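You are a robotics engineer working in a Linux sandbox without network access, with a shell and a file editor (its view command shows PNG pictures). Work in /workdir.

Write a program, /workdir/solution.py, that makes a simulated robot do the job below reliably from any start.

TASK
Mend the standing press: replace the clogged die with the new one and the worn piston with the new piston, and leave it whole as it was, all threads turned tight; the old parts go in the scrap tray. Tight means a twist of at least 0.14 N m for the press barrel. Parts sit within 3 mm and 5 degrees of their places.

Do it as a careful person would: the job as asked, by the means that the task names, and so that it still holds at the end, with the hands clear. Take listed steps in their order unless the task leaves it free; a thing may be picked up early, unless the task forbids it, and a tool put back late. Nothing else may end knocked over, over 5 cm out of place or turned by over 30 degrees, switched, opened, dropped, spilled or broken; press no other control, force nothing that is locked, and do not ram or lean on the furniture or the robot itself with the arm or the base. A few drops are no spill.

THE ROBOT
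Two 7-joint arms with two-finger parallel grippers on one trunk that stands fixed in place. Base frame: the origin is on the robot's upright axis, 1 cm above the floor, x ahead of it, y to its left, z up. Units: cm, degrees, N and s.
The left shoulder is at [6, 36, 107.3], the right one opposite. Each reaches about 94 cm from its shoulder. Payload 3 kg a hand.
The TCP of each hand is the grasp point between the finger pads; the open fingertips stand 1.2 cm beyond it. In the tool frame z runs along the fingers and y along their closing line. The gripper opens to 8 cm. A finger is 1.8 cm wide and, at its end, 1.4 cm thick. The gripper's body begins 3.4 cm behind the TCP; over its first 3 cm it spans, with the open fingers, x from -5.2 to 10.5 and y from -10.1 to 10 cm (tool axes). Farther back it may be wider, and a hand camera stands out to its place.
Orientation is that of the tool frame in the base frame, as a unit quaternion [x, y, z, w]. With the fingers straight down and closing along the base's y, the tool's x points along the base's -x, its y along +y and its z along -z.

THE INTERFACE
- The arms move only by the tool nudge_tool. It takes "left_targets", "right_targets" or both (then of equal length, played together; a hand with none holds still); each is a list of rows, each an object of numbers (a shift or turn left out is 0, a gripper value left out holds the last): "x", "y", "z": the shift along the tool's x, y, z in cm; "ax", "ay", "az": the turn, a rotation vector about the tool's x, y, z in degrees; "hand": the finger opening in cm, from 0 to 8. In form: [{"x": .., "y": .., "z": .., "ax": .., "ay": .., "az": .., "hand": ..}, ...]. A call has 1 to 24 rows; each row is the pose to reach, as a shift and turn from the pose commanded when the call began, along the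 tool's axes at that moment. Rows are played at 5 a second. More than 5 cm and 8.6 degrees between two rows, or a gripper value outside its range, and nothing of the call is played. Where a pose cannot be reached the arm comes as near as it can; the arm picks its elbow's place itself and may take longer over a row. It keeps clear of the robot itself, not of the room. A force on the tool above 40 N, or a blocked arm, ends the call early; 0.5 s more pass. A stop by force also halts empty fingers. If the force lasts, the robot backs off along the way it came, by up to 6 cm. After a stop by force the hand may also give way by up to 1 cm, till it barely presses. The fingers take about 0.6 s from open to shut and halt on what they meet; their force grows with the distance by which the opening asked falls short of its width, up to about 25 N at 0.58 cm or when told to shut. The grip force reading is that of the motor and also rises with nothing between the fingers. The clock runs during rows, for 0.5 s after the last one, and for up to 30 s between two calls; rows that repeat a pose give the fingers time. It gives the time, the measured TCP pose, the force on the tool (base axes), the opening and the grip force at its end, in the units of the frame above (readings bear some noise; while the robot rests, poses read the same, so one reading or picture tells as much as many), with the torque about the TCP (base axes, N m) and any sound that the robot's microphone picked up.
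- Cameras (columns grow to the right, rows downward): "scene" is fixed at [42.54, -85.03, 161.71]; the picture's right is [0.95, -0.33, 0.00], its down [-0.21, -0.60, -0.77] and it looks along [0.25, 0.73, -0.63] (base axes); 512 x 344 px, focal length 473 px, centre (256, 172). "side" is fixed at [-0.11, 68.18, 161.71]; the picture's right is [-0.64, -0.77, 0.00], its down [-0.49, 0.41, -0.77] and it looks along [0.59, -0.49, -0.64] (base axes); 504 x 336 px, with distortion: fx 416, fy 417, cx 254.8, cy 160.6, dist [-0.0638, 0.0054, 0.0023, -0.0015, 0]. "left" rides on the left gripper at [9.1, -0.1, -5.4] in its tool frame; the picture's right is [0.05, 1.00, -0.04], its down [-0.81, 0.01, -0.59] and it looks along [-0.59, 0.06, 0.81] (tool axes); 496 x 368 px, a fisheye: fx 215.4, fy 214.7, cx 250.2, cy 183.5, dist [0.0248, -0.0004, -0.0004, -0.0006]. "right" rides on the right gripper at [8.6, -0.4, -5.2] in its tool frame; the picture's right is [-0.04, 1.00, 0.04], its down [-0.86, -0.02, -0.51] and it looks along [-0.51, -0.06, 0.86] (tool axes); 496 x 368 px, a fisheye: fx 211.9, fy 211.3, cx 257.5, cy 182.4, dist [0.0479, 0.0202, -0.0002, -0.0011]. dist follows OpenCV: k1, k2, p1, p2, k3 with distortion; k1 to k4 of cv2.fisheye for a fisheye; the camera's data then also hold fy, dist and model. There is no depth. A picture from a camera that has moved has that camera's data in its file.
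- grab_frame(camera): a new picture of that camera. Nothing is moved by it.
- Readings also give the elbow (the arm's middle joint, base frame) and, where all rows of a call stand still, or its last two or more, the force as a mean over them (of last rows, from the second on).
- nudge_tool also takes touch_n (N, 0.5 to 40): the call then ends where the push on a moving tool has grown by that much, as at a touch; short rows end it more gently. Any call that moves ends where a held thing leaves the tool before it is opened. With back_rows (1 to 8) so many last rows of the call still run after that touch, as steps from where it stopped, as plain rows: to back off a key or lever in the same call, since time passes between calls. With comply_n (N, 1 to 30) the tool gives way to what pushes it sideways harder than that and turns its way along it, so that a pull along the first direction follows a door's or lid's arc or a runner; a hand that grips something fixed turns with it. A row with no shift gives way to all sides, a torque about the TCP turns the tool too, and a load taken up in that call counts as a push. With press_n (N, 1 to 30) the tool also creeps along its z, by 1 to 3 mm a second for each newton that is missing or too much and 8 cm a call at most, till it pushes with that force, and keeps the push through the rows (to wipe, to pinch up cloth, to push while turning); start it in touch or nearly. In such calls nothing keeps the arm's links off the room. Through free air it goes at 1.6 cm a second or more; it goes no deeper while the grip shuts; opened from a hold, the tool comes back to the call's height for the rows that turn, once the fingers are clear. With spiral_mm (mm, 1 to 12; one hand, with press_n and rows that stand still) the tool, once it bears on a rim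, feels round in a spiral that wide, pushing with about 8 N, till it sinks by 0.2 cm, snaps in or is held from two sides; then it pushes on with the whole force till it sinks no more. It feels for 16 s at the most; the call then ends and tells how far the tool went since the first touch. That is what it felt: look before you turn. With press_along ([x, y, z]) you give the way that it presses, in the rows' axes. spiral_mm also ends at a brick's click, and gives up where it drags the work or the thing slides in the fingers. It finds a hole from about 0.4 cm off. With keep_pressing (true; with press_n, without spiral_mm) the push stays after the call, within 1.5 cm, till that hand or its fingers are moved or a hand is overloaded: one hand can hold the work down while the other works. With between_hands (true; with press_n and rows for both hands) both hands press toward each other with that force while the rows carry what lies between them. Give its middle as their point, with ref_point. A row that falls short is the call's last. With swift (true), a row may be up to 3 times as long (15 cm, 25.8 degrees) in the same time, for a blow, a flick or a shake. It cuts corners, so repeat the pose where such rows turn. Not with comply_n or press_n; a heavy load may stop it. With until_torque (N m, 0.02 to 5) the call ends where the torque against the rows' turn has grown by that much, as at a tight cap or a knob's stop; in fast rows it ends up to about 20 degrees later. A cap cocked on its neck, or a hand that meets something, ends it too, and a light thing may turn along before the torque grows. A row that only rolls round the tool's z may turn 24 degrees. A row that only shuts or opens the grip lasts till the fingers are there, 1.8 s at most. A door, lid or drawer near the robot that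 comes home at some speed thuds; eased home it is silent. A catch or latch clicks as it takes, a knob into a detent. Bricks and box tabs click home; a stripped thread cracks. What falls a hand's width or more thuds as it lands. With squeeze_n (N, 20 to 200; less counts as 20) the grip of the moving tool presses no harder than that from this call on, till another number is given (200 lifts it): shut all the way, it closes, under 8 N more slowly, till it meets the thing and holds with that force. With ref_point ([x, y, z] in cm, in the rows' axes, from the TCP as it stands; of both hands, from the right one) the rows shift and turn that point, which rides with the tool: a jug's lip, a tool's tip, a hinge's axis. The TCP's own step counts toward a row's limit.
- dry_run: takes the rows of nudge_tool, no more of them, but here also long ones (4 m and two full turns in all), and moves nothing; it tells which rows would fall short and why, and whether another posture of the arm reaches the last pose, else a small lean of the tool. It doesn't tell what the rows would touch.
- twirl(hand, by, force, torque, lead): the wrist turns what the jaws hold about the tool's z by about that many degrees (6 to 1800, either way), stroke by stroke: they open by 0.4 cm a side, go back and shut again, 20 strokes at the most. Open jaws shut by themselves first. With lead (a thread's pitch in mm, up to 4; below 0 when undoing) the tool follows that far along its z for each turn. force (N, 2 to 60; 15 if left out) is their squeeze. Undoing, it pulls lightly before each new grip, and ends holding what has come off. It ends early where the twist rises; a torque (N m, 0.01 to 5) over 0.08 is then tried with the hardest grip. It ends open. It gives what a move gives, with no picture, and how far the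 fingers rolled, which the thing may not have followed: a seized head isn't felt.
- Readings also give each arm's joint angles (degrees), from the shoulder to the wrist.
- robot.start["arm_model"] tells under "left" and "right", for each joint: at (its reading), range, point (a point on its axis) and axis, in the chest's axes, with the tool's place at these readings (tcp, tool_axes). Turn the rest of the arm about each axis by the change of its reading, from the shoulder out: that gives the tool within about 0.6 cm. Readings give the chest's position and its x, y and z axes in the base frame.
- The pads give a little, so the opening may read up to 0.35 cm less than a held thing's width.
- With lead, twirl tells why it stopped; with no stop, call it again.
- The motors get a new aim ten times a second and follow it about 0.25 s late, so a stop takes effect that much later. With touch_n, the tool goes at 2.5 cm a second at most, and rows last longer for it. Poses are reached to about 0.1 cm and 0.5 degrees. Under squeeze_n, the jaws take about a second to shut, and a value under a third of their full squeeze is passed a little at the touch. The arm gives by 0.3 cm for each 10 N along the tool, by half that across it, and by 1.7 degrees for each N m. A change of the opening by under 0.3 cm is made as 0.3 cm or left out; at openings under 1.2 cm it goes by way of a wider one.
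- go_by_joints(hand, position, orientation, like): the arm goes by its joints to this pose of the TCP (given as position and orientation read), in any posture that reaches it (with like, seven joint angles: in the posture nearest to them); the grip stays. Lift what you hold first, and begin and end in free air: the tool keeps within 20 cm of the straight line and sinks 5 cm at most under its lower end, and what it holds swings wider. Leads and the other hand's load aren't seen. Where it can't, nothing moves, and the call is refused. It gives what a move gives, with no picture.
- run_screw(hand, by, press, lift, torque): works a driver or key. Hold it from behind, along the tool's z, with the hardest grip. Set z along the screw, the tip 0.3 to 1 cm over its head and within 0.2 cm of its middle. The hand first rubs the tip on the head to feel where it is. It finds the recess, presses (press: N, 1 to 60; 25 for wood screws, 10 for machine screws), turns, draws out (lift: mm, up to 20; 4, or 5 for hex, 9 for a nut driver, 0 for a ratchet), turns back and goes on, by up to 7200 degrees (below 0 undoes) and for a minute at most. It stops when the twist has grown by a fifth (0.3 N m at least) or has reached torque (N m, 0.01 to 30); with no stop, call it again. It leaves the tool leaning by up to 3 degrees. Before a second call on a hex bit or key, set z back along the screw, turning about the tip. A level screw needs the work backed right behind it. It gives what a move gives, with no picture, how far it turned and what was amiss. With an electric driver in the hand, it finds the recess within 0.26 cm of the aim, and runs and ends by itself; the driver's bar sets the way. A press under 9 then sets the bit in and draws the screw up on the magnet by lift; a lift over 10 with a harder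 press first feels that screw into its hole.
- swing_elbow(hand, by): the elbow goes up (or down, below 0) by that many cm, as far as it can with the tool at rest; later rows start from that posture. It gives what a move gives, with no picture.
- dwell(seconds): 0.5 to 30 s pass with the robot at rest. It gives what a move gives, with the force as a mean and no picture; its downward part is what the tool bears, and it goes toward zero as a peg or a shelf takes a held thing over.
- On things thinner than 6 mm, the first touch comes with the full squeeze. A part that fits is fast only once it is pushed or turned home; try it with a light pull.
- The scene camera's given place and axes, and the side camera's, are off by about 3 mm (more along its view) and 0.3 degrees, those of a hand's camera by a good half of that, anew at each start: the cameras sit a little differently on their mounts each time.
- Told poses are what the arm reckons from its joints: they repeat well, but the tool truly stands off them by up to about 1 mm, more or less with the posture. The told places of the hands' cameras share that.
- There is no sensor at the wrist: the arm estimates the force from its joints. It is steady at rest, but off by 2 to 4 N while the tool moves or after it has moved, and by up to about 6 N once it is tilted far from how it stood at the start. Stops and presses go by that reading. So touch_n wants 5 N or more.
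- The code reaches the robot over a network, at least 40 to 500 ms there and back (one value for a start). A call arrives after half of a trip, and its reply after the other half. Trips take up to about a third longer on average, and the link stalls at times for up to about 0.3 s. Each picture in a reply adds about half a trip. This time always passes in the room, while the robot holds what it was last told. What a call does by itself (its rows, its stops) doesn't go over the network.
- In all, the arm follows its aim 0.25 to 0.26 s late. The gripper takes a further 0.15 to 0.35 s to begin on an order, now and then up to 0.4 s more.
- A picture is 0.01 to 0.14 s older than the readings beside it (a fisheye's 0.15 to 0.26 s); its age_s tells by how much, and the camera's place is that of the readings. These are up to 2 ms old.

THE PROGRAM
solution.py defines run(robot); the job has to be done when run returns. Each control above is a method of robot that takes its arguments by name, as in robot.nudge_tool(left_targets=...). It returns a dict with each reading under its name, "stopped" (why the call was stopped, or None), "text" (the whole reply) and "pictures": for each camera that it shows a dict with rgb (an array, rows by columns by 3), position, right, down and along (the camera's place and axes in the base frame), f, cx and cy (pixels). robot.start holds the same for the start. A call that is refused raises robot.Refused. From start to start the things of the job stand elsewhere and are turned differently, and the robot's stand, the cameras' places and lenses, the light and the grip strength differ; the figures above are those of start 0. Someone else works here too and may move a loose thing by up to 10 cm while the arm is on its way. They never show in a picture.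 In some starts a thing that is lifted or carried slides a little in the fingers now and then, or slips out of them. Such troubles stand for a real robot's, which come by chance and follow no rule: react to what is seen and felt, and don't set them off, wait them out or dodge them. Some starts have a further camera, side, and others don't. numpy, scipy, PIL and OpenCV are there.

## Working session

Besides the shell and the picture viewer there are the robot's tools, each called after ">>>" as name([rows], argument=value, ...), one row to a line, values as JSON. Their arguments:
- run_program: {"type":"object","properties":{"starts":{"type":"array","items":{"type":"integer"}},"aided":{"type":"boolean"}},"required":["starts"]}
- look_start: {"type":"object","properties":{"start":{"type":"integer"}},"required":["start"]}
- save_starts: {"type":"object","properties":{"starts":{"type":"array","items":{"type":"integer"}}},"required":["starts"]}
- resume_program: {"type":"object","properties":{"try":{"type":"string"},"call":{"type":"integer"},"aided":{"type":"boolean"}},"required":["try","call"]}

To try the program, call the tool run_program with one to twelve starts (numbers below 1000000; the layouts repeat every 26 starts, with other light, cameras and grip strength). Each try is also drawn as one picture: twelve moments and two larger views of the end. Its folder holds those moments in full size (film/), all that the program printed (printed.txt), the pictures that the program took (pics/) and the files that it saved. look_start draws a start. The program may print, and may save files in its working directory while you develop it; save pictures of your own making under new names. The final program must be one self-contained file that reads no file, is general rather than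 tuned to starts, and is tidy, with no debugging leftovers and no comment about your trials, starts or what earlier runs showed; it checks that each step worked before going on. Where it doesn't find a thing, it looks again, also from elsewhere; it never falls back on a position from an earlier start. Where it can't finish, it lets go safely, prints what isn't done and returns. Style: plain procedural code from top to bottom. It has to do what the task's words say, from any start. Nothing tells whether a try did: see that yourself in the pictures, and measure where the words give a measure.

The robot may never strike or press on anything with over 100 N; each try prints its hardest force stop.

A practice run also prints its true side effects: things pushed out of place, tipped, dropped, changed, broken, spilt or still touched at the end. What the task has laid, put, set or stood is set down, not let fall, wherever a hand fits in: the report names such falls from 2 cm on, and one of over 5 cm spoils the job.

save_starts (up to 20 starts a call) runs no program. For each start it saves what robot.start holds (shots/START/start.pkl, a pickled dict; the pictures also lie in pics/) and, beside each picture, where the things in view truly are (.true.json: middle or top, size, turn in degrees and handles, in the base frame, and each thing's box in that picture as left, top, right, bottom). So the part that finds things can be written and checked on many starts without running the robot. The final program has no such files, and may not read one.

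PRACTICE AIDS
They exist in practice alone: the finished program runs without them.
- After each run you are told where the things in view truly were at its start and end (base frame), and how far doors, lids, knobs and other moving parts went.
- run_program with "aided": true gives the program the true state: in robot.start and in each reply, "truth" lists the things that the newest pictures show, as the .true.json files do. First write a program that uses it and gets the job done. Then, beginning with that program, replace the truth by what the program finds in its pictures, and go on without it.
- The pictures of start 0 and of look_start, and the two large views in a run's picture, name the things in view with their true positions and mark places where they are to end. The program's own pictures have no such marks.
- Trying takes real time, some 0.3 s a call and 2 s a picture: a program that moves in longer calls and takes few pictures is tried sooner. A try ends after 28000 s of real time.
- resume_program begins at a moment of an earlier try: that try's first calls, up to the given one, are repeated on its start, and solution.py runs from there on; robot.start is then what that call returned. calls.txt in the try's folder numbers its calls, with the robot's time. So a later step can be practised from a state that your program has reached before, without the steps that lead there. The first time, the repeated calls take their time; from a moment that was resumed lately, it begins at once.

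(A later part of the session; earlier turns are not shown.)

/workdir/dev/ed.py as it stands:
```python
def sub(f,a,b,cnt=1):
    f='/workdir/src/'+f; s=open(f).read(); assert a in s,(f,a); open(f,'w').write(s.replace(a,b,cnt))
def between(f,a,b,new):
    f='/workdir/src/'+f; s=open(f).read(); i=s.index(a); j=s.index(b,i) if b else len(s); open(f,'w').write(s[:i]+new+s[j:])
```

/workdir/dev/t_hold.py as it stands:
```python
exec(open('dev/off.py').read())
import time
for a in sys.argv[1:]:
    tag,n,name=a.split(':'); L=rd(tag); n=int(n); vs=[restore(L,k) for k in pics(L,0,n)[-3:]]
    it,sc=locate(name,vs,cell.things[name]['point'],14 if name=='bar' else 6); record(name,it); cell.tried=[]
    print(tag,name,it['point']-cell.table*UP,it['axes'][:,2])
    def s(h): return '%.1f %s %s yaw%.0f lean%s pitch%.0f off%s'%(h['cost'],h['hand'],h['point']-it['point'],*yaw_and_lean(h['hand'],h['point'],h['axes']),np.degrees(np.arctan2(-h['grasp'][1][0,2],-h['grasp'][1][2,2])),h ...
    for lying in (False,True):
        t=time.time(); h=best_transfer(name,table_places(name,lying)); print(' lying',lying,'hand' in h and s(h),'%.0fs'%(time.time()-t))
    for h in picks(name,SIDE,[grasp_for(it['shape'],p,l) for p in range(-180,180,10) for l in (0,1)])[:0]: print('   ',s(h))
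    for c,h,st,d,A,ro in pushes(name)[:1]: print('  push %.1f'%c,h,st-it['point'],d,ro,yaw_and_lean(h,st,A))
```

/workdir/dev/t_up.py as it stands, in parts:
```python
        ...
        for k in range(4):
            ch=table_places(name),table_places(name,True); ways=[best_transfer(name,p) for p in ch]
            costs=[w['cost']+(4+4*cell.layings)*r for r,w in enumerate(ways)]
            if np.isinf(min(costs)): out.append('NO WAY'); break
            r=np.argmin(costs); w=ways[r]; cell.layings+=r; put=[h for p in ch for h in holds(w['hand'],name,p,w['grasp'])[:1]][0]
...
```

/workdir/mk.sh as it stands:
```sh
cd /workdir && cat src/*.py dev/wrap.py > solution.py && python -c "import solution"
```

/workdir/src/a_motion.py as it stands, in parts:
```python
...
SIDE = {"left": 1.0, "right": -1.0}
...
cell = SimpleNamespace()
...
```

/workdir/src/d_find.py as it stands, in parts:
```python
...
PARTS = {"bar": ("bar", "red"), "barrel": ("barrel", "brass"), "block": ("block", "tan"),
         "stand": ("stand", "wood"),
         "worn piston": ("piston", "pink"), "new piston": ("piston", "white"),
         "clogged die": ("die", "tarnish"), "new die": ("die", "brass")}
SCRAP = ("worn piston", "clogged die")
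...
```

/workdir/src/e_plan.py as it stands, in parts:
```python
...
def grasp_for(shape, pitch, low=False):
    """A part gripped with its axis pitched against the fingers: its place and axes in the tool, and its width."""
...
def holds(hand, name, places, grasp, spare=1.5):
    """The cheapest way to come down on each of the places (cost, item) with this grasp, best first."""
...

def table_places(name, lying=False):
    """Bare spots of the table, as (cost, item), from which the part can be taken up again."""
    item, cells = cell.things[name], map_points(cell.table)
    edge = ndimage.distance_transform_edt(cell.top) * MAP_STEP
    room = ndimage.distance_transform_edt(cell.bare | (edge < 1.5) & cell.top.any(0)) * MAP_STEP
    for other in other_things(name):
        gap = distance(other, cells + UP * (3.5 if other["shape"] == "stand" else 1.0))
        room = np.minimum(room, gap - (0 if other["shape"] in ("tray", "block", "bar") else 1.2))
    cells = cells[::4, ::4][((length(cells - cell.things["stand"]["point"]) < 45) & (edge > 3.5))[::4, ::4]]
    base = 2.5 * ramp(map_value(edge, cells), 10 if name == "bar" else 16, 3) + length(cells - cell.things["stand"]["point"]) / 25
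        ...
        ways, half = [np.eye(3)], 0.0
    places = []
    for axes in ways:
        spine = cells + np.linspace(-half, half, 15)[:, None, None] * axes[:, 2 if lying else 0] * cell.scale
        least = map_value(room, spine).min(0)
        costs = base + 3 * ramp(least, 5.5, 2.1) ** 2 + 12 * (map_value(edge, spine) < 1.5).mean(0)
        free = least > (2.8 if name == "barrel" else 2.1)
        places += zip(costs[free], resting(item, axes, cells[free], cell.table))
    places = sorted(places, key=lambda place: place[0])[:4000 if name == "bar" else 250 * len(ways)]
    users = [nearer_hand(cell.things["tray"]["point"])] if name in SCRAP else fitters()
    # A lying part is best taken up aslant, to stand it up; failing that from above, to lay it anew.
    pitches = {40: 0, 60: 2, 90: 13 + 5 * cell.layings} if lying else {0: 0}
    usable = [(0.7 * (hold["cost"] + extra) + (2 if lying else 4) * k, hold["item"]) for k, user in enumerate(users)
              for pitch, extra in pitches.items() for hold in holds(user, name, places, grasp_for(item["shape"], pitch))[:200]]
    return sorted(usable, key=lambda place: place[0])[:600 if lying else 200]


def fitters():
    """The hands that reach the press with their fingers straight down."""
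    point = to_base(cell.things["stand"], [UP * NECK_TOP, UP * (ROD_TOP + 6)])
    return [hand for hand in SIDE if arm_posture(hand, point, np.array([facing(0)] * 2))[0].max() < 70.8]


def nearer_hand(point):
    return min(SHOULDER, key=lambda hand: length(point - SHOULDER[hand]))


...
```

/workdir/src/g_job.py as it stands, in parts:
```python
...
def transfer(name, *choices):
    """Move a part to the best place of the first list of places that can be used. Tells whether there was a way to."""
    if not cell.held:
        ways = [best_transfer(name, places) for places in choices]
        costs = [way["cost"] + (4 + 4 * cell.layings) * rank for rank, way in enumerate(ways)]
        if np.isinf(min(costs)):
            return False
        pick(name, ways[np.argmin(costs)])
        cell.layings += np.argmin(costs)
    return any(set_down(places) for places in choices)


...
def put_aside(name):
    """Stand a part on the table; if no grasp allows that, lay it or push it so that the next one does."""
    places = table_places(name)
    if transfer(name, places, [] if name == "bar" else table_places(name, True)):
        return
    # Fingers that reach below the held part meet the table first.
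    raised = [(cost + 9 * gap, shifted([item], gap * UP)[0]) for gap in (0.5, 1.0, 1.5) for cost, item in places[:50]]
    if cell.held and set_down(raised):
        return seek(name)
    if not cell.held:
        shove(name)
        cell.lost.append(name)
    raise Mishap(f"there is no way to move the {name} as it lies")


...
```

```bash
cd /workdir && python - <<'E'
exec(open('/workdir/dev/ed.py').read())
sub('e_plan.py','''def table_places(name, lying=False):
    """Bare spots of the table, as (cost, item), from which the part can be taken up again."""''','''def bare_spots(name, lying):
    """Places on the bare table, as (cost, item), that have room for a part."""''')
between('e_plan.py','''    places = sorted(places, key=lambda place: place[0])[:4000''','def fitters','''    return sorted(places, key=lambda place: place[0])[:4000 if name == "bar" else 250 * len(ways)]


def handy(name, places, pitch):
    """The places from which the hand that next needs the part can take it, with the cost of that."""
    users = [nearer_hand(cell.things["tray"]["point"])] if name in SCRAP else fitters()
    usable = [(0.6 * hold["cost"] + 4 * k, hold["item"]) for k, user in enumerate(users)
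              for hold in holds(user, name, places, grasp_for(PARTS[name][0], pitch))]
    return sorted(usable, key=lambda place: place[0])[:200]


def table_places(name):
    """Where a part may stand on the table, and where it may be laid so that a later grasp can stand it up."""
    standing, lying = handy(name, bare_spots(name, False), 0), []
    if name == "bar":
        return standing, lying
    spots = bare_spots(name, True)
    for hand, pitch in itertools.product(SIDE, (30, 40, 50, 60)):
        grasp = grasp_for(PARTS[name][0], pitch)
        for put in holds(hand, name, standing, grasp)[:1]:
            lying += [(hold["cost"] + put["cost"], hold["item"]) for hold in holds(hand, name, spots, grasp)[:80]]
    # Where the first grasp reaches none of those, a place will do from which it can be laid anew.
    detour = min((cost for cost, _ in lying), default=0) + 5 + 5 * cell.layings
    return standing, lying + [(cost + detour, item) for cost, item in handy(name, spots, 90)]


''')
sub('g_job.py','(4 + 4 * cell.layings) * rank','(2 + 2 * cell.layings) * rank')
sub('g_job.py','''    places = table_places(name)
    if transfer(name, places, [] if name == "bar" else table_places(name, True)):
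''','''    standing, lying = table_places(name)
    if transfer(name, standing, lying):
''')
sub('g_job.py','for cost, item in places[:50]]','for cost, item in standing[:50]]')
s=open('dev/t_up.py').read().replace("(4+4*cell.layings)","(2+2*cell.layings)").replace("table_places(name),table_places(name,True)","table_places(name)").replace("out.append('NO WAY')","out.append('NO WAY %s %s'%(cell.things[name]['point'],cell.things[name]['axes'][:,2]))")
open('dev/t_up.py','w').write(s)
s=open('dev/t_hold.py').read().replace("table_places(name,lying)","table_places(name)[lying]"); open('dev/t_hold.py','w').write(s)
E
A=$(ls runs | grep "^02[345]" | grep -v "209\|024_start229" | sed 's/$/:1/'); (python dev/t_up.py l 025_start238 $(echo "$A" | head -16) > /tmp/f1.txt 2>&1 &); python dev/t_up.py l $(echo "$A" | tail -n +17) > /tmp/f2.txt 2>&1; sleep 8; cat /tmp/f1.txt /tmp/f2.txt
```

```text
238 2 [12 22] R77,3 l48 r69 w-40 c8.1 > R76,4 l40 r-104 w-34 c2.9 10s
208 2 [8 16] L65,31 l48 r15 w-10 c5.2 > L62,30 l40 r-155 w-21 c1.9 12s
210 2 [6 13] L79,43 l48 r55 w-40 c3.5 > L70,20 l40 r-136 w-30 c2.1 13s
211 2 [5 14] L61,33 l48 r12 w-11 c2.9 > L70,16 l40 r-142 w-19 c1.9 12s
212 2 [7 14] L58,-11 l48 r-47 w31 c3.3 > L76,12 l40 r-124 w-23 c3.0 10s
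213 2 [9 18] L79,3 l48 r67 w-37 c5.6 > L80,10 l40 r-17 w-16 c1.9 13s
214 2 [7 14] L60,-16 l48 r-56 w40 c3.7 > L68,14 l40 r-134 w-34 c2.3 13s
215 2 [6 13] L65,23 l48 r20 w-12 c2.7 > L72,20 l40 r-134 w-28 c2.0 13s
216 2 [7 15] L63,-7 l48 r-49 w34 c3.3 > L56,34 l40 r-160 w-22 c2.0 12s
217 1 NO WAY [90.64 22.66 74.56] [-0.39 -0.92  0.05] 4s
218 1 [10 13] L79,44 l27 r-119 w-25 c5.8 > L62,38 l60 r22 w-16 c2.5 5s
219 2 [7 15] L61,33 l48 r-29 w47 c3.9 > L80,24 l40 r-120 w-29 c2.1 10s
220 2 [8 14] R57,23 l48 r-63 w48 c4.2 > R62,28 l40 r38 w29 c1.6 13s
221 2 [5 14] L59,-16 l48 r-56 w40 c3.3 > L74,12 l40 r-127 w-26 c1.9 12s
222 2 [7 13] L79,35 l48 r-52 w28 c4.5 > L70,18 l40 r-143 w-18 c1.9 15s
223 2 [7 14] L56,-16 l48 r-52 w42 c3.9 > L80,18 l40 r-117 w-30 c2.2 12s
225 2 [8 13] L81,29 l38 r58 w-27 c3.1 > L80,20 l50 r-121 w-33 c3.7 9s
226 2 [7 13] L64,-12 l48 r-57 w43 c4.0 > L74,16 l40 r-130 w-26 c1.9 13s
227 1 NO WAY [88.34 19.47 76.14] [0.23 0.97 0.05] 5s
228 2 [5 13] L60,-9 l48 r-48 w33 c2.7 > L78,32 l40 r-126 w-29 c2.1 11s
230 1 [11 13] R71,15 l48 r-60 w44 c6.7 > R72,18 l40 r-4 w-3 c1.6 5s
231 2 [5 11] L74,21 l38 r46 w-27 c1.9 > L70,14 l50 r-135 w-34 c2.9 12s
229 2 [6 13] L62,33 l48 r-26 w31 c2.9 > L84,36 l40 r0 w0 c1.8 13s
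232 2 [7 14] R53,27 l48 r-64 w42 c4.0 > R60,32 l40 r-30 w-22 c1.7 13s
233 2 [7 15] L58,46 l38 r15 w-14 c1.8 > L80,48 l50 r-123 w-33 c4.0 11s
234 2 [10 16] R55,30 l48 r-73 w54 c5.7 > R60,32 l40 r39 w27 c2.2 13s
235 2 [7 17] L60,-16 l48 r-56 w40 c3.5 > L84,22 l40 r-107 w-37 c2.4 11s
236 2 [8 13] L74,25 l38 r44 w-26 c2.8 > L70,14 l50 r-135 w-34 c4.2 14s
237 2 [5 14] L61,33 l48 r12 w-11 c2.9 > L70,16 l40 r-142 w-19 c1.9 12s
238 2 [12 20] L67,-11 l38 r-74 w49 c4.5 > L78,4 l50 r-116 w-39 c5.7 10s
239 2 [7 16] L56,-18 l48 r-54 w39 c3.5 > L80,10 l40 r-17 w-16 c1.9 14s
240 2 [6 14] L60,-16 l48 r-56 w40 c3.7 > L68,14 l40 r-134 w-34 c2.3 13s
241 2 [6 14] L65,27 l48 r-7 w4 c3.3 > L72,20 l40 r-134 w-28 c2.0 13s
242 2 [7 15] L65,-7 l48 r-51 w33 c3.5 > L56,34 l40 r-160 w-22 c2.0 12s
```

```bash
cd /workdir && sh mk.sh && wc -l src/*.py solution.py && python -c "import ast;ast.parse(open('solution.py').read())" && cat src/e_plan.py
```

```text
   155 src/a_motion.py
   195 src/b_vision.py
    94 src/c_fit.py
   351 src/d_find.py
   330 src/e_plan.py
   240 src/f_watch.py
   509 src/g_job.py
  1955 solution.py
  3829 total


# ---------------------------------------------------------------- choosing poses and ways

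def hand_balls(width):
    """Balls (x, y, z, radius) in tool axes that cover the fingers, the body and the camera."""
    fingers = [(x, side * (width / 2 + y), z, radius) for side in (-1, 1) for x, y, z, radius in
               ((-0.35, 0.7, 0.5, 0.72), (0.35, 0.7, 0.5, 0.72), (0, 1.15, -0.7, 1.15), (0, 1.9, -2.4, 1.5))]
    body = [(0, y, -5.6, 2.3) for y in range(-8, 9, 2)] + [(0, y, -8.5, 3.1) for y in (-7, -3.5, 0, 3.5, 7)]
    extras = [(-3, -0.8, -6, 2.3), (-3, 0.8, -6, 2.3), (9.2, 0, -5.6, 2.3), (10.3, 0, -7.3, 2.4), (6, 0, -9.5, 2),
              (0, 0, -13.7, 4.5), (0, 0, -19.7, 5), (0, 0, -24.2, 5)]
    return np.array(fingers), np.array(body + extras)


def arm_posture(hand, points, axes):
    """For tool poses: the wrist's distance from the shoulder, its roll and twist, and balls over the forearm."""
    along, shoulder = axes[:, :, 2], SHOULDER[hand]
    flange, elbow = points - 20.7 * along, shoulder + 30 * UP
    for _ in range(3):
        outward = unit(np.cross(along, np.cross(flange - elbow, along)))
        wrist = flange - 8.8 * outward
        stretch, way = length(wrist - shoulder), unit(wrist - shoulder)
        bend = np.arccos(np.clip((39.28 ** 2 + stretch ** 2 - 32.66 ** 2) / (78.56 * stretch), -1, 1))[:, None] + 0.212
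        forearm = way * np.cos(bend) - unit(UP - way[:, 2:] * way) * np.sin(bend)
        elbow = wrist - 38.4 * forearm
    inner = np.cross(along, outward) * SIDE[hand]
    roll = np.degrees(np.arctan2((axes[:, :, 0] * inner).sum(1), -(axes[:, :, 0] * outward).sum(1)))
    back, aside, radii = np.array([(0, 0, 5), (0, 4, 5), (0, 8.2, 5), (22.5, 0, 6), (18, 5, 5),
                                   (5, 9.5, 3), (8, 9, 3), (11, 8.5, 3), (14, 8, 3)]).T
    middles = wrist[:, None] - back[:, None] * forearm[:, None] + aside[:, None] * inner[:, None]
    yaw = wrist_yaw(hand, points, axes)
    return stretch, yaw + wrap(roll - yaw), wrap(roll - yaw), middles, radii


def pose_costs(hand, points, axes, width, obstacles, load=None, margin=0.0):
    """How unwelcome each tool pose is; infinite where it is out of reach or within margin of something."""
    stretch, roll, twist, arm, arm_radii = arm_posture(hand, points, axes)
    strain = ramp(stretch, 68.5, 71.2) + 10 * ramp(np.abs(twist), 20, 110) ** 2
    strain += 6 * ramp(roll, -160, -200) * length(axes[:, :2, 2])
    costs = np.where((stretch < 71.2) & (roll > -200) & (roll < 110) & (roll - twist < 122), strain, np.inf)
    able = np.isfinite(costs)
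    fingers, body = hand_balls(width)
    balls = np.vstack([fingers, body] + ([] if load is None else [load]))
    middles = np.concatenate([points[able, None] + balls[:, :3] @ axes[able].transpose(0, 2, 1), arm[able]], 1)
    radii = np.r_[balls[:, 3], arm_radii]
    least = np.repeat(np.maximum([0.05, 0.4, 1.0], margin), [len(fingers), len(balls) - len(fingers), len(arm_radii)])
    gaps = middles[..., 2] - radii - cell.table
    # The chart gives only the most that clutter may stand, so a low ball is likelier to meet it.
    depths = [map_value(cell.clutter, middles, np.round(share * radii).astype(int)) - gaps for share in (0.0, 0.5, 1.0)]
    clutter = (np.clip(depths, 0, 4) * (1 + 0.8 * ramp(gaps, 9, 3))).max(2, initial=0).sum(0)
    for item in obstacles:
        near = length(middles - item["point"]) - radii < (23 if item["shape"] in ("stand", "bar", "tray") else 11)
        gaps[near] = np.minimum(gaps[near], distance(item, middles[near]) - np.broadcast_to(radii, near.shape)[near])
    tight = ramp(gaps, 2 * least + 0.9 - margin, least) ** 2
    # The arm picks its own elbow, so the place of a twisted wrist is less sure.
    costs[able] += np.clip(np.abs(twist[able]) / 8 - gaps[:, len(balls):].min(1), 0, 6)
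    costs[able] += np.where((gaps > least).all(1), 0.6 * clutter + 0.5 * tight[:, :len(fingers)].sum(1)
                            + 3 * tight[:, len(fingers):].max(1), np.inf)
    return costs


def repeat_costs(points, axes):
    """A pose that has been tried in vain is unwelcome, as are those like it, and after two tries ruled out."""
    tries, alike = (sum((length(points - point) < reach) & ((axes * tried).sum((-1, -2)) > 2.7) for point, tried in cell.tried)
                    for reach in (1.5, 7.0))
    return np.where(tries < 2, 2 * (tries + alike), np.inf)


def grasp_for(shape, pitch, low=False):
    """A part gripped with its axis pitched against the fingers: its place and axes in the tool, and its width."""
    size = cell.scale
    pinch, depth, width = {"die": (UP * (0.55 - 0.3 * size), 0.85, 3.0),
                           "piston": (UP * -1.5, 0.45, 2.38) if low else (UP * 2.8 * size, 0.45, 3.0),
                           "barrel": (UP * -2.3, 0.45, 4.44) if low else (UP * (3.4 * size - 0.45), 0.75, 3.06),
                           "bar": (np.array([8.0 - ROD_X * size, 0.0, 0.0]), 0.75, 3.0)}[shape]
    axes = turn([0, pitch, 0]) @ facing(0)
    return UP * depth - axes @ pinch, axes, width * size


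def slid(grasp, shift, pitch):
    """A grasp after the part has shifted, in tool axes, and pitched about the pads."""
    pads, axes = 0.7 * UP, turn([0, pitch, 0])
    return pads + axes @ (grasp[0] + shift - pads), axes @ grasp[1], grasp[2]


def bar_grasps():
    """Deep and shallow grasps all along the bar, for one that lies awkwardly."""
    middle = 0.75 * UP, facing(0), 3.0 * cell.scale
    return [slid(middle, [x, 0, z], pitch) for x in np.linspace(-11, 11, 9) for z in (0, 0.45) for pitch in range(-30, 31, 15)]


def holds(hand, name, places, grasp, spare=1.5):
    """The cheapest way to come down on each of the places (cost, item) with this grasp, best first."""
    if not places:
        return []
    spins = turn(np.arange(0.0, 360.0, 180 if name == "bar" else 10 if len(places) == 1 else 20)[:, None] * UP)
    axes = (np.array([item["axes"] for _, item in places])[:, None] @ spins @ grasp[1].T).reshape(-1, 3, 3)
    points = np.repeat([item["point"] for _, item in places], len(spins), 0) - axes @ grasp[0]
    lean = np.degrees(np.arccos(np.clip(-axes[:, 2, 2], -1, 1)))
    costs = np.repeat([cost for cost, _ in places], len(spins)) + np.where(lean < 62, lean / 25, np.inf)
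    costs += 6 * np.abs(axes[:, 2, 1]) + np.abs(arm_posture(hand, points, axes)[1] + 20) / 400
    costs += 3 * ramp(abs(grasp[0][0]), 4.5, 11)
    costs += repeat_costs(points, axes)
    width = grasp[2] + spare
    for rise in (0.0, 2.0, 4.5, 8.0):
        able = np.isfinite(costs)
        costs[able] += (0.3 if rise else 1) * pose_costs(hand, points[able] + rise * UP, axes[able], width, other_things(name))
    corners = [[x, y * grasp[2] / 2, FINGERTIP] for x in (-0.9, 0.9) for y in (-1, 1)]
    able = np.isfinite(costs)
    tips = points[able, None] + corners @ axes[able].transpose(0, 2, 1)
    gaps = np.min([tips[..., 2] - cell.table] + [distance(item, tips) for item in other_things(name)], 0)
    costs[able] += np.where((gaps > 0.06).all(1), 0, np.inf)
    best = costs.reshape(len(places), -1).argmin(1) + np.arange(len(places)) * len(spins)
    return [dict(cost=costs[k], hand=hand, point=points[k], axes=axes[k], width=width, grasp=grasp,
                 item=places[k // len(spins)][1]) for k in best[np.argsort(costs[best])] if np.isfinite(costs[k])]


def picks(name, hands, grasps):
    """The ways to take hold of a part where it lies, best first."""
    item, found = cell.things[name], []
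    for hand in hands:
        for grasp in grasps:
            ways = [hold for spare in (2.2, 1.1)
                    for hold in holds(hand, name, [(0.3 * (hand == "right") + 2.2 - spare, item)], grasp, spare)]
            found += sorted(ways, key=lambda hold: hold["cost"])[:1]
    return sorted(found, key=lambda hold: hold["cost"])


def best_transfer(name, places):
    """The cheapest hold of a part with which the same hand can set it on one of the places."""
    best = dict(cost=np.inf)
    if not places:
        return best
    shape, tilts = PARTS[name][0], np.array([tilt(cell.things[name]), tilt(places[0][1])])
    pitches = [pitch for pitch in range(-180, 180, 10) if np.abs(abs(pitch) - tilts).max() < 62]
    grasps = [grasp_for(shape, pitch) for pitch in pitches]
    if name == "bar" and name not in cell.mounted:
        grasps = bar_grasps()
    elif tilts.min() > 45:
        grasps += [grasp_for(shape, pitch, True) for pitch in pitches]
        grasps += [slid(grasp, 0.45 * UP, 0) for grasp in grasps]
    for pick in picks(name, SIDE, grasps):
        hopeful = [place for place in places if pick["cost"] + place[0] < best["cost"]]
        for put in holds(pick["hand"], name, hopeful, pick["grasp"])[:1]:
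            best = min(best, dict(pick, cost=pick["cost"] + put["cost"]), key=lambda hold: hold["cost"])
    return best


def nudges(item):
    """How shut fingers can shift a part: the point touched, the heading, how far the part goes, and if it rolls."""
    rim, level = edge_points(item, 1.0), item["point"][2] + 0.6 if on_edge(item) else lowest(item) + 0.5
    if item["shape"] == "bar":
        aims = [(yaw, x) for yaw in (90, 270) for x in range(-8, 9, 2)] + [(0, 0), (180, 0)] * (not on_edge(item))
    else:
        aims = [(yaw, 0) for yaw in range(0, 360, 18)]
    for yaw, x in aims:
        way = heading(yaw + bearing(item["axes"][:, 0 if item["shape"] == "bar" else 2]))
        back = at_height(to_base(item, [x, 0, 0]), level) + ((rim - item["point"]) @ way).min() * way
        yield back, way, 2.5 if on_edge(item) else 4.5, False
        if item["shape"] in ("piston", "barrel") and abs(tilt(item) - 90) < 20 and yaw % 180 == 90:
            for _, middle, half in item["solids"][:2]:
                yield to_base(item, middle) + UP * half[0] * cell.scale, way, 1.6, True


def pushes(name):
    """The ways to push or roll a part toward more room, as (cost, hand, start, shift, axes, rolls), best first."""
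    item, others, rim, found = cell.things[name], other_things(name), edge_points(cell.things[name], 1.0), []
    clearing = (ndimage.distance_transform_edt(cell.bare) - ndimage.distance_transform_edt(~cell.bare)) * MAP_STEP
    for touch, way, far, rolls in nudges(item):
        track = rim + np.linspace(0, far, 4)[:, None, None] * way
        rooms = np.min([distance(other, track) for other in others], 0)
        crowding = (np.clip(1 - np.minimum(rooms, map_value(clearing, track)) / 5, 0, 2) ** 2).mean(1)
        cost = 25 * (crowding[-1] - crowding[0]) + 20 * ramp(rooms.min() - min(rooms[0].min(), 0), -0.1, -0.5)
        cost += abs(np.cross(way, touch - item["point"])[2]) / 8 + 10 * (1 - map_value(cell.top, rim + 9 * way).mean())
        for hand, about, lean in itertools.product(SIDE, range(0, 360, 45), (-15, 0, 15)):
            behind, travel = (0.7, 2 * far) if rolls else (2.7 if about % 180 else 1.4, far + 0.5)
            start = touch + FINGERTIP * UP - behind * way
            points = start + np.vstack([np.outer([8, 4.5, 2, 0.3], UP), np.outer(np.linspace(0, travel, 5), way)])
            axes = np.array([facing(bearing(way) + about, lean * np.cross(UP, way))] * len(points))
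            costs = np.r_[pose_costs(hand, points[:4], axes[:4], 0, [item]), pose_costs(hand, points, axes, 0, others)]
            costs += 12 * ramp(map_value(cell.clutter, start, 0) + cell.table - touch[2], 0, 2) + repeat_costs(start, axes[0])
            found.append((cost + costs.max() + abs(lean) / 10, hand, start, travel * way, axes[0], rolls))
    return sorted((push for push in found if push[0] < 16), key=lambda push: push[0])


def resting(item, axes, points, floor):
    """Copies of the item with these axes that rest on a floor over each of the points."""
    item = dict(item, axes=axes)
    z = floor + item["point"][2] - lowest(item)
    return [dict(item, point=at_height(point, z)) for point in points]


def bare_spots(name, lying):
    """Places on the bare table, as (cost, item), that have room for a part."""
    item, cells = cell.things[name], map_points(cell.table)
    edge = ndimage.distance_transform_edt(cell.top) * MAP_STEP
    room = ndimage.distance_transform_edt(cell.bare | (edge < 1.5) & cell.top.any(0)) * MAP_STEP
    for other in other_things(name):
        gap = distance(other, cells + UP * (3.5 if other["shape"] == "stand" else 1.0))
        room = np.minimum(room, gap - (0 if other["shape"] in ("tray", "block", "bar") else 1.2))
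    cells = cells[::4, ::4][((length(cells - cell.things["stand"]["point"]) < 45) & (edge > 3.5))[::4, ::4]]
    base = 2.5 * ramp(map_value(edge, cells), 10 if name == "bar" else 16, 3) + length(cells - cell.things["stand"]["point"]) / 25
    if name == "barrel" and "new die" not in cell.mounted:
        base += 3 * ramp(length(cells - cell.things["new die"]["point"]), 14, 7)
    if name == "bar":
        ways, half = [turn(UP * yaw) @ cell.things["stand"]["axes"] for yaw in range(0, 180, 10)], 12.5
    elif lying:
        tip = 35 if item["shape"] == "die" else 88
        ways, half = [turn(UP * yaw) @ turn([0, tip, 0]) for yaw in range(0, 360, 20)], 3.0
    else:
        ways, half = [np.eye(3)], 0.0
    places = []
    for axes in ways:
        spine = cells + np.linspace(-half, half, 15)[:, None, None] * axes[:, 2 if lying else 0] * cell.scale
        least = map_value(room, spine).min(0)
        costs = base + 3 * ramp(least, 5.5, 2.1) ** 2 + 12 * (map_value(edge, spine) < 1.5).mean(0)
        free = least > (2.8 if name == "barrel" else 2.1)
        places += zip(costs[free], resting(item, axes, cells[free], cell.table))
    return sorted(places, key=lambda place: place[0])[:4000 if name == "bar" else 250 * len(ways)]


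def handy(name, places, pitch):
    """The places from which the hand that next needs the part can take it, with the cost of that."""
    users = [nearer_hand(cell.things["tray"]["point"])] if name in SCRAP else fitters()
    usable = [(0.6 * hold["cost"] + 4 * k, hold["item"]) for k, user in enumerate(users)
              for hold in holds(user, name, places, grasp_for(PARTS[name][0], pitch))]
    return sorted(usable, key=lambda place: place[0])[:200]


def table_places(name):
    """Where a part may stand on the table, and where it may be laid so that a later grasp can stand it up."""
    standing, lying = handy(name, bare_spots(name, False), 0), []
    if name == "bar":
        return standing, lying
    spots = bare_spots(name, True)
    for hand, pitch in itertools.product(SIDE, (30, 40, 50, 60)):
        grasp = grasp_for(PARTS[name][0], pitch)
        for put in holds(hand, name, standing, grasp)[:1]:
            lying += [(hold["cost"] + put["cost"], hold["item"]) for hold in holds(hand, name, spots, grasp)[:80]]
    # Where the first grasp reaches none of those, a place will do from which it can be laid anew.
    detour = min((cost for cost, _ in lying), default=0) + 5 + 5 * cell.layings
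    return standing, lying + [(cost + detour, item) for cost, item in handy(name, spots, 90)]


def fitters():
    """The hands that reach the press with their fingers straight down."""
    point = to_base(cell.things["stand"], [UP * NECK_TOP, UP * (ROD_TOP + 6)])
    return [hand for hand in SIDE if arm_posture(hand, point, np.array([facing(0)] * 2))[0].max() < 70.8]


def nearer_hand(point):
    return min(SHOULDER, key=lambda hand: length(point - SHOULDER[hand]))


def tray_places(name, lying=False):
    """Free spots on the scrap tray's floor, as (cost, item). The piston leaves a way in for the die."""
    tray, item, places = cell.things["tray"], cell.things[name], []
    spots = np.mgrid[-1:1.1:0.5, -1:1.1:0.5, 0:1].reshape(3, -1).T
    points = to_base(tray, spots * (tray["solids"][0][2] - (4.8 if lying else 3.2)))
    outward = bearing(tray["point"] - SHOULDER[nearer_hand(tray["point"])])
    if lying:
        ways, points = [turn(UP * yaw) @ turn([0, 88, 0]) for yaw in range(0, 360, 45)], points[[0, 4, 20, 24]]
    else:
        ways = [turn(heading(outward - 90) * tip) for tip in ((0, 12, 24) if name == "clogged die" else (0,))]
    for axes in ways:
        for place in resting(item, axes, points, cell.table + 0.45):
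            rim = edge_points(place, 0.8)
            gap = min(distance(other, rim).min() for other in other_things(name, "tray"))
            if gap > 0.6:
                places.append((2 * ramp(gap, 2.5, 0.6), place))
    if name == "worn piston":
        for k, (cost, cell.things[name]) in enumerate(places):
            later = tray_places("clogged die")
            costs = [hold["cost"] for hand in SIDE for pitch in (-20, 0, 20)
                     for hold in holds(hand, "clogged die", later, grasp_for("die", pitch))]
            places[k] = cost + min(costs, default=15), cell.things[name]
        cell.things[name] = item
    return places


def outlooks(hand, target, count, height):
    """Upright tool poses, at least height over the table, that show a point from different sides."""
    yaws, backs, heights = np.mgrid[0:360:15, -4:17:4, height:33:3].reshape(3, -1).astype(float)
    ways = np.array([heading(yaw) for yaw in yaws])
    points = at_height(target, cell.table) - backs[:, None] * ways + heights[:, None] * UP
    axes = turn(yaws[:, None] * UP) @ facing(0)
    eyes = points - 9 * ways + 5 * UP
    sights = unit(eyes - target)
    costs = (heights - height) / 6 + np.abs(backs) / 6 + 3 * ramp(sights[:, 2], 0.7, 0.4)
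    costs += np.abs(arm_posture(hand, points, axes)[1] - cell.reading[hand + "_joint angles"][6]) / 300
    others = other_things(carried(hand))
    for item in others:
        if distance(item, target) > 1.5:
            costs += 6 * screened(item, target, eyes, -1.0)
    for rise in (-1.5, 3.0):
        costs += pose_costs(hand, points + rise * UP, axes, opening(hand), others, load_balls(hand), 0.6)
    poses = []
    while len(poses) < count and np.isfinite(costs).any():
        k = costs.argmin()
        poses.append((points[k], axes[k]))
        costs += 5 * ramp(length(sights - sights[k]), 0.6, 0.0)
    return poses


def carried(hand):
    return cell.held["name"] if cell.held and cell.held["hand"] == hand else None


def in_hand(grasp, pose):
    """The held part as it lies in the room with the tool at this pose."""
    return dict(cell.things[cell.held["name"]], point=pose[0] + pose[1] @ grasp[0], axes=pose[1] @ grasp[1])


def load_balls(hand):
    if not carried(hand):
        return None
    points = edge_points(in_hand(cell.held["grasp"], (np.zeros(3), np.eye(3))), 1.5)
    return np.c_[points, np.full(len(points), 0.5)]


def cruise_height(hand, start, end, width):
    """The least height to which the ends of a straight way must be raised for the hand and its load to pass."""
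    top = cell.table + ROD_TOP * cell.scale + 11
    for z in np.arange(min(start[0][2], end[0][2]), top, 1.5):
        first, last = ((at_height(point, max(z, point[2])), axes) for point, axes in (start, end))
        points, axes = map(np.array, zip(first, *line(hand, first, last, 1.0, 5.0)))
        costs = pose_costs(hand, points, axes, width, other_things(carried(hand)), load_balls(hand), 1.1)
        if np.isfinite(costs).all() and costs.max() < max(costs[0], costs[-1]) + 0.3:
            return z
    return top
```

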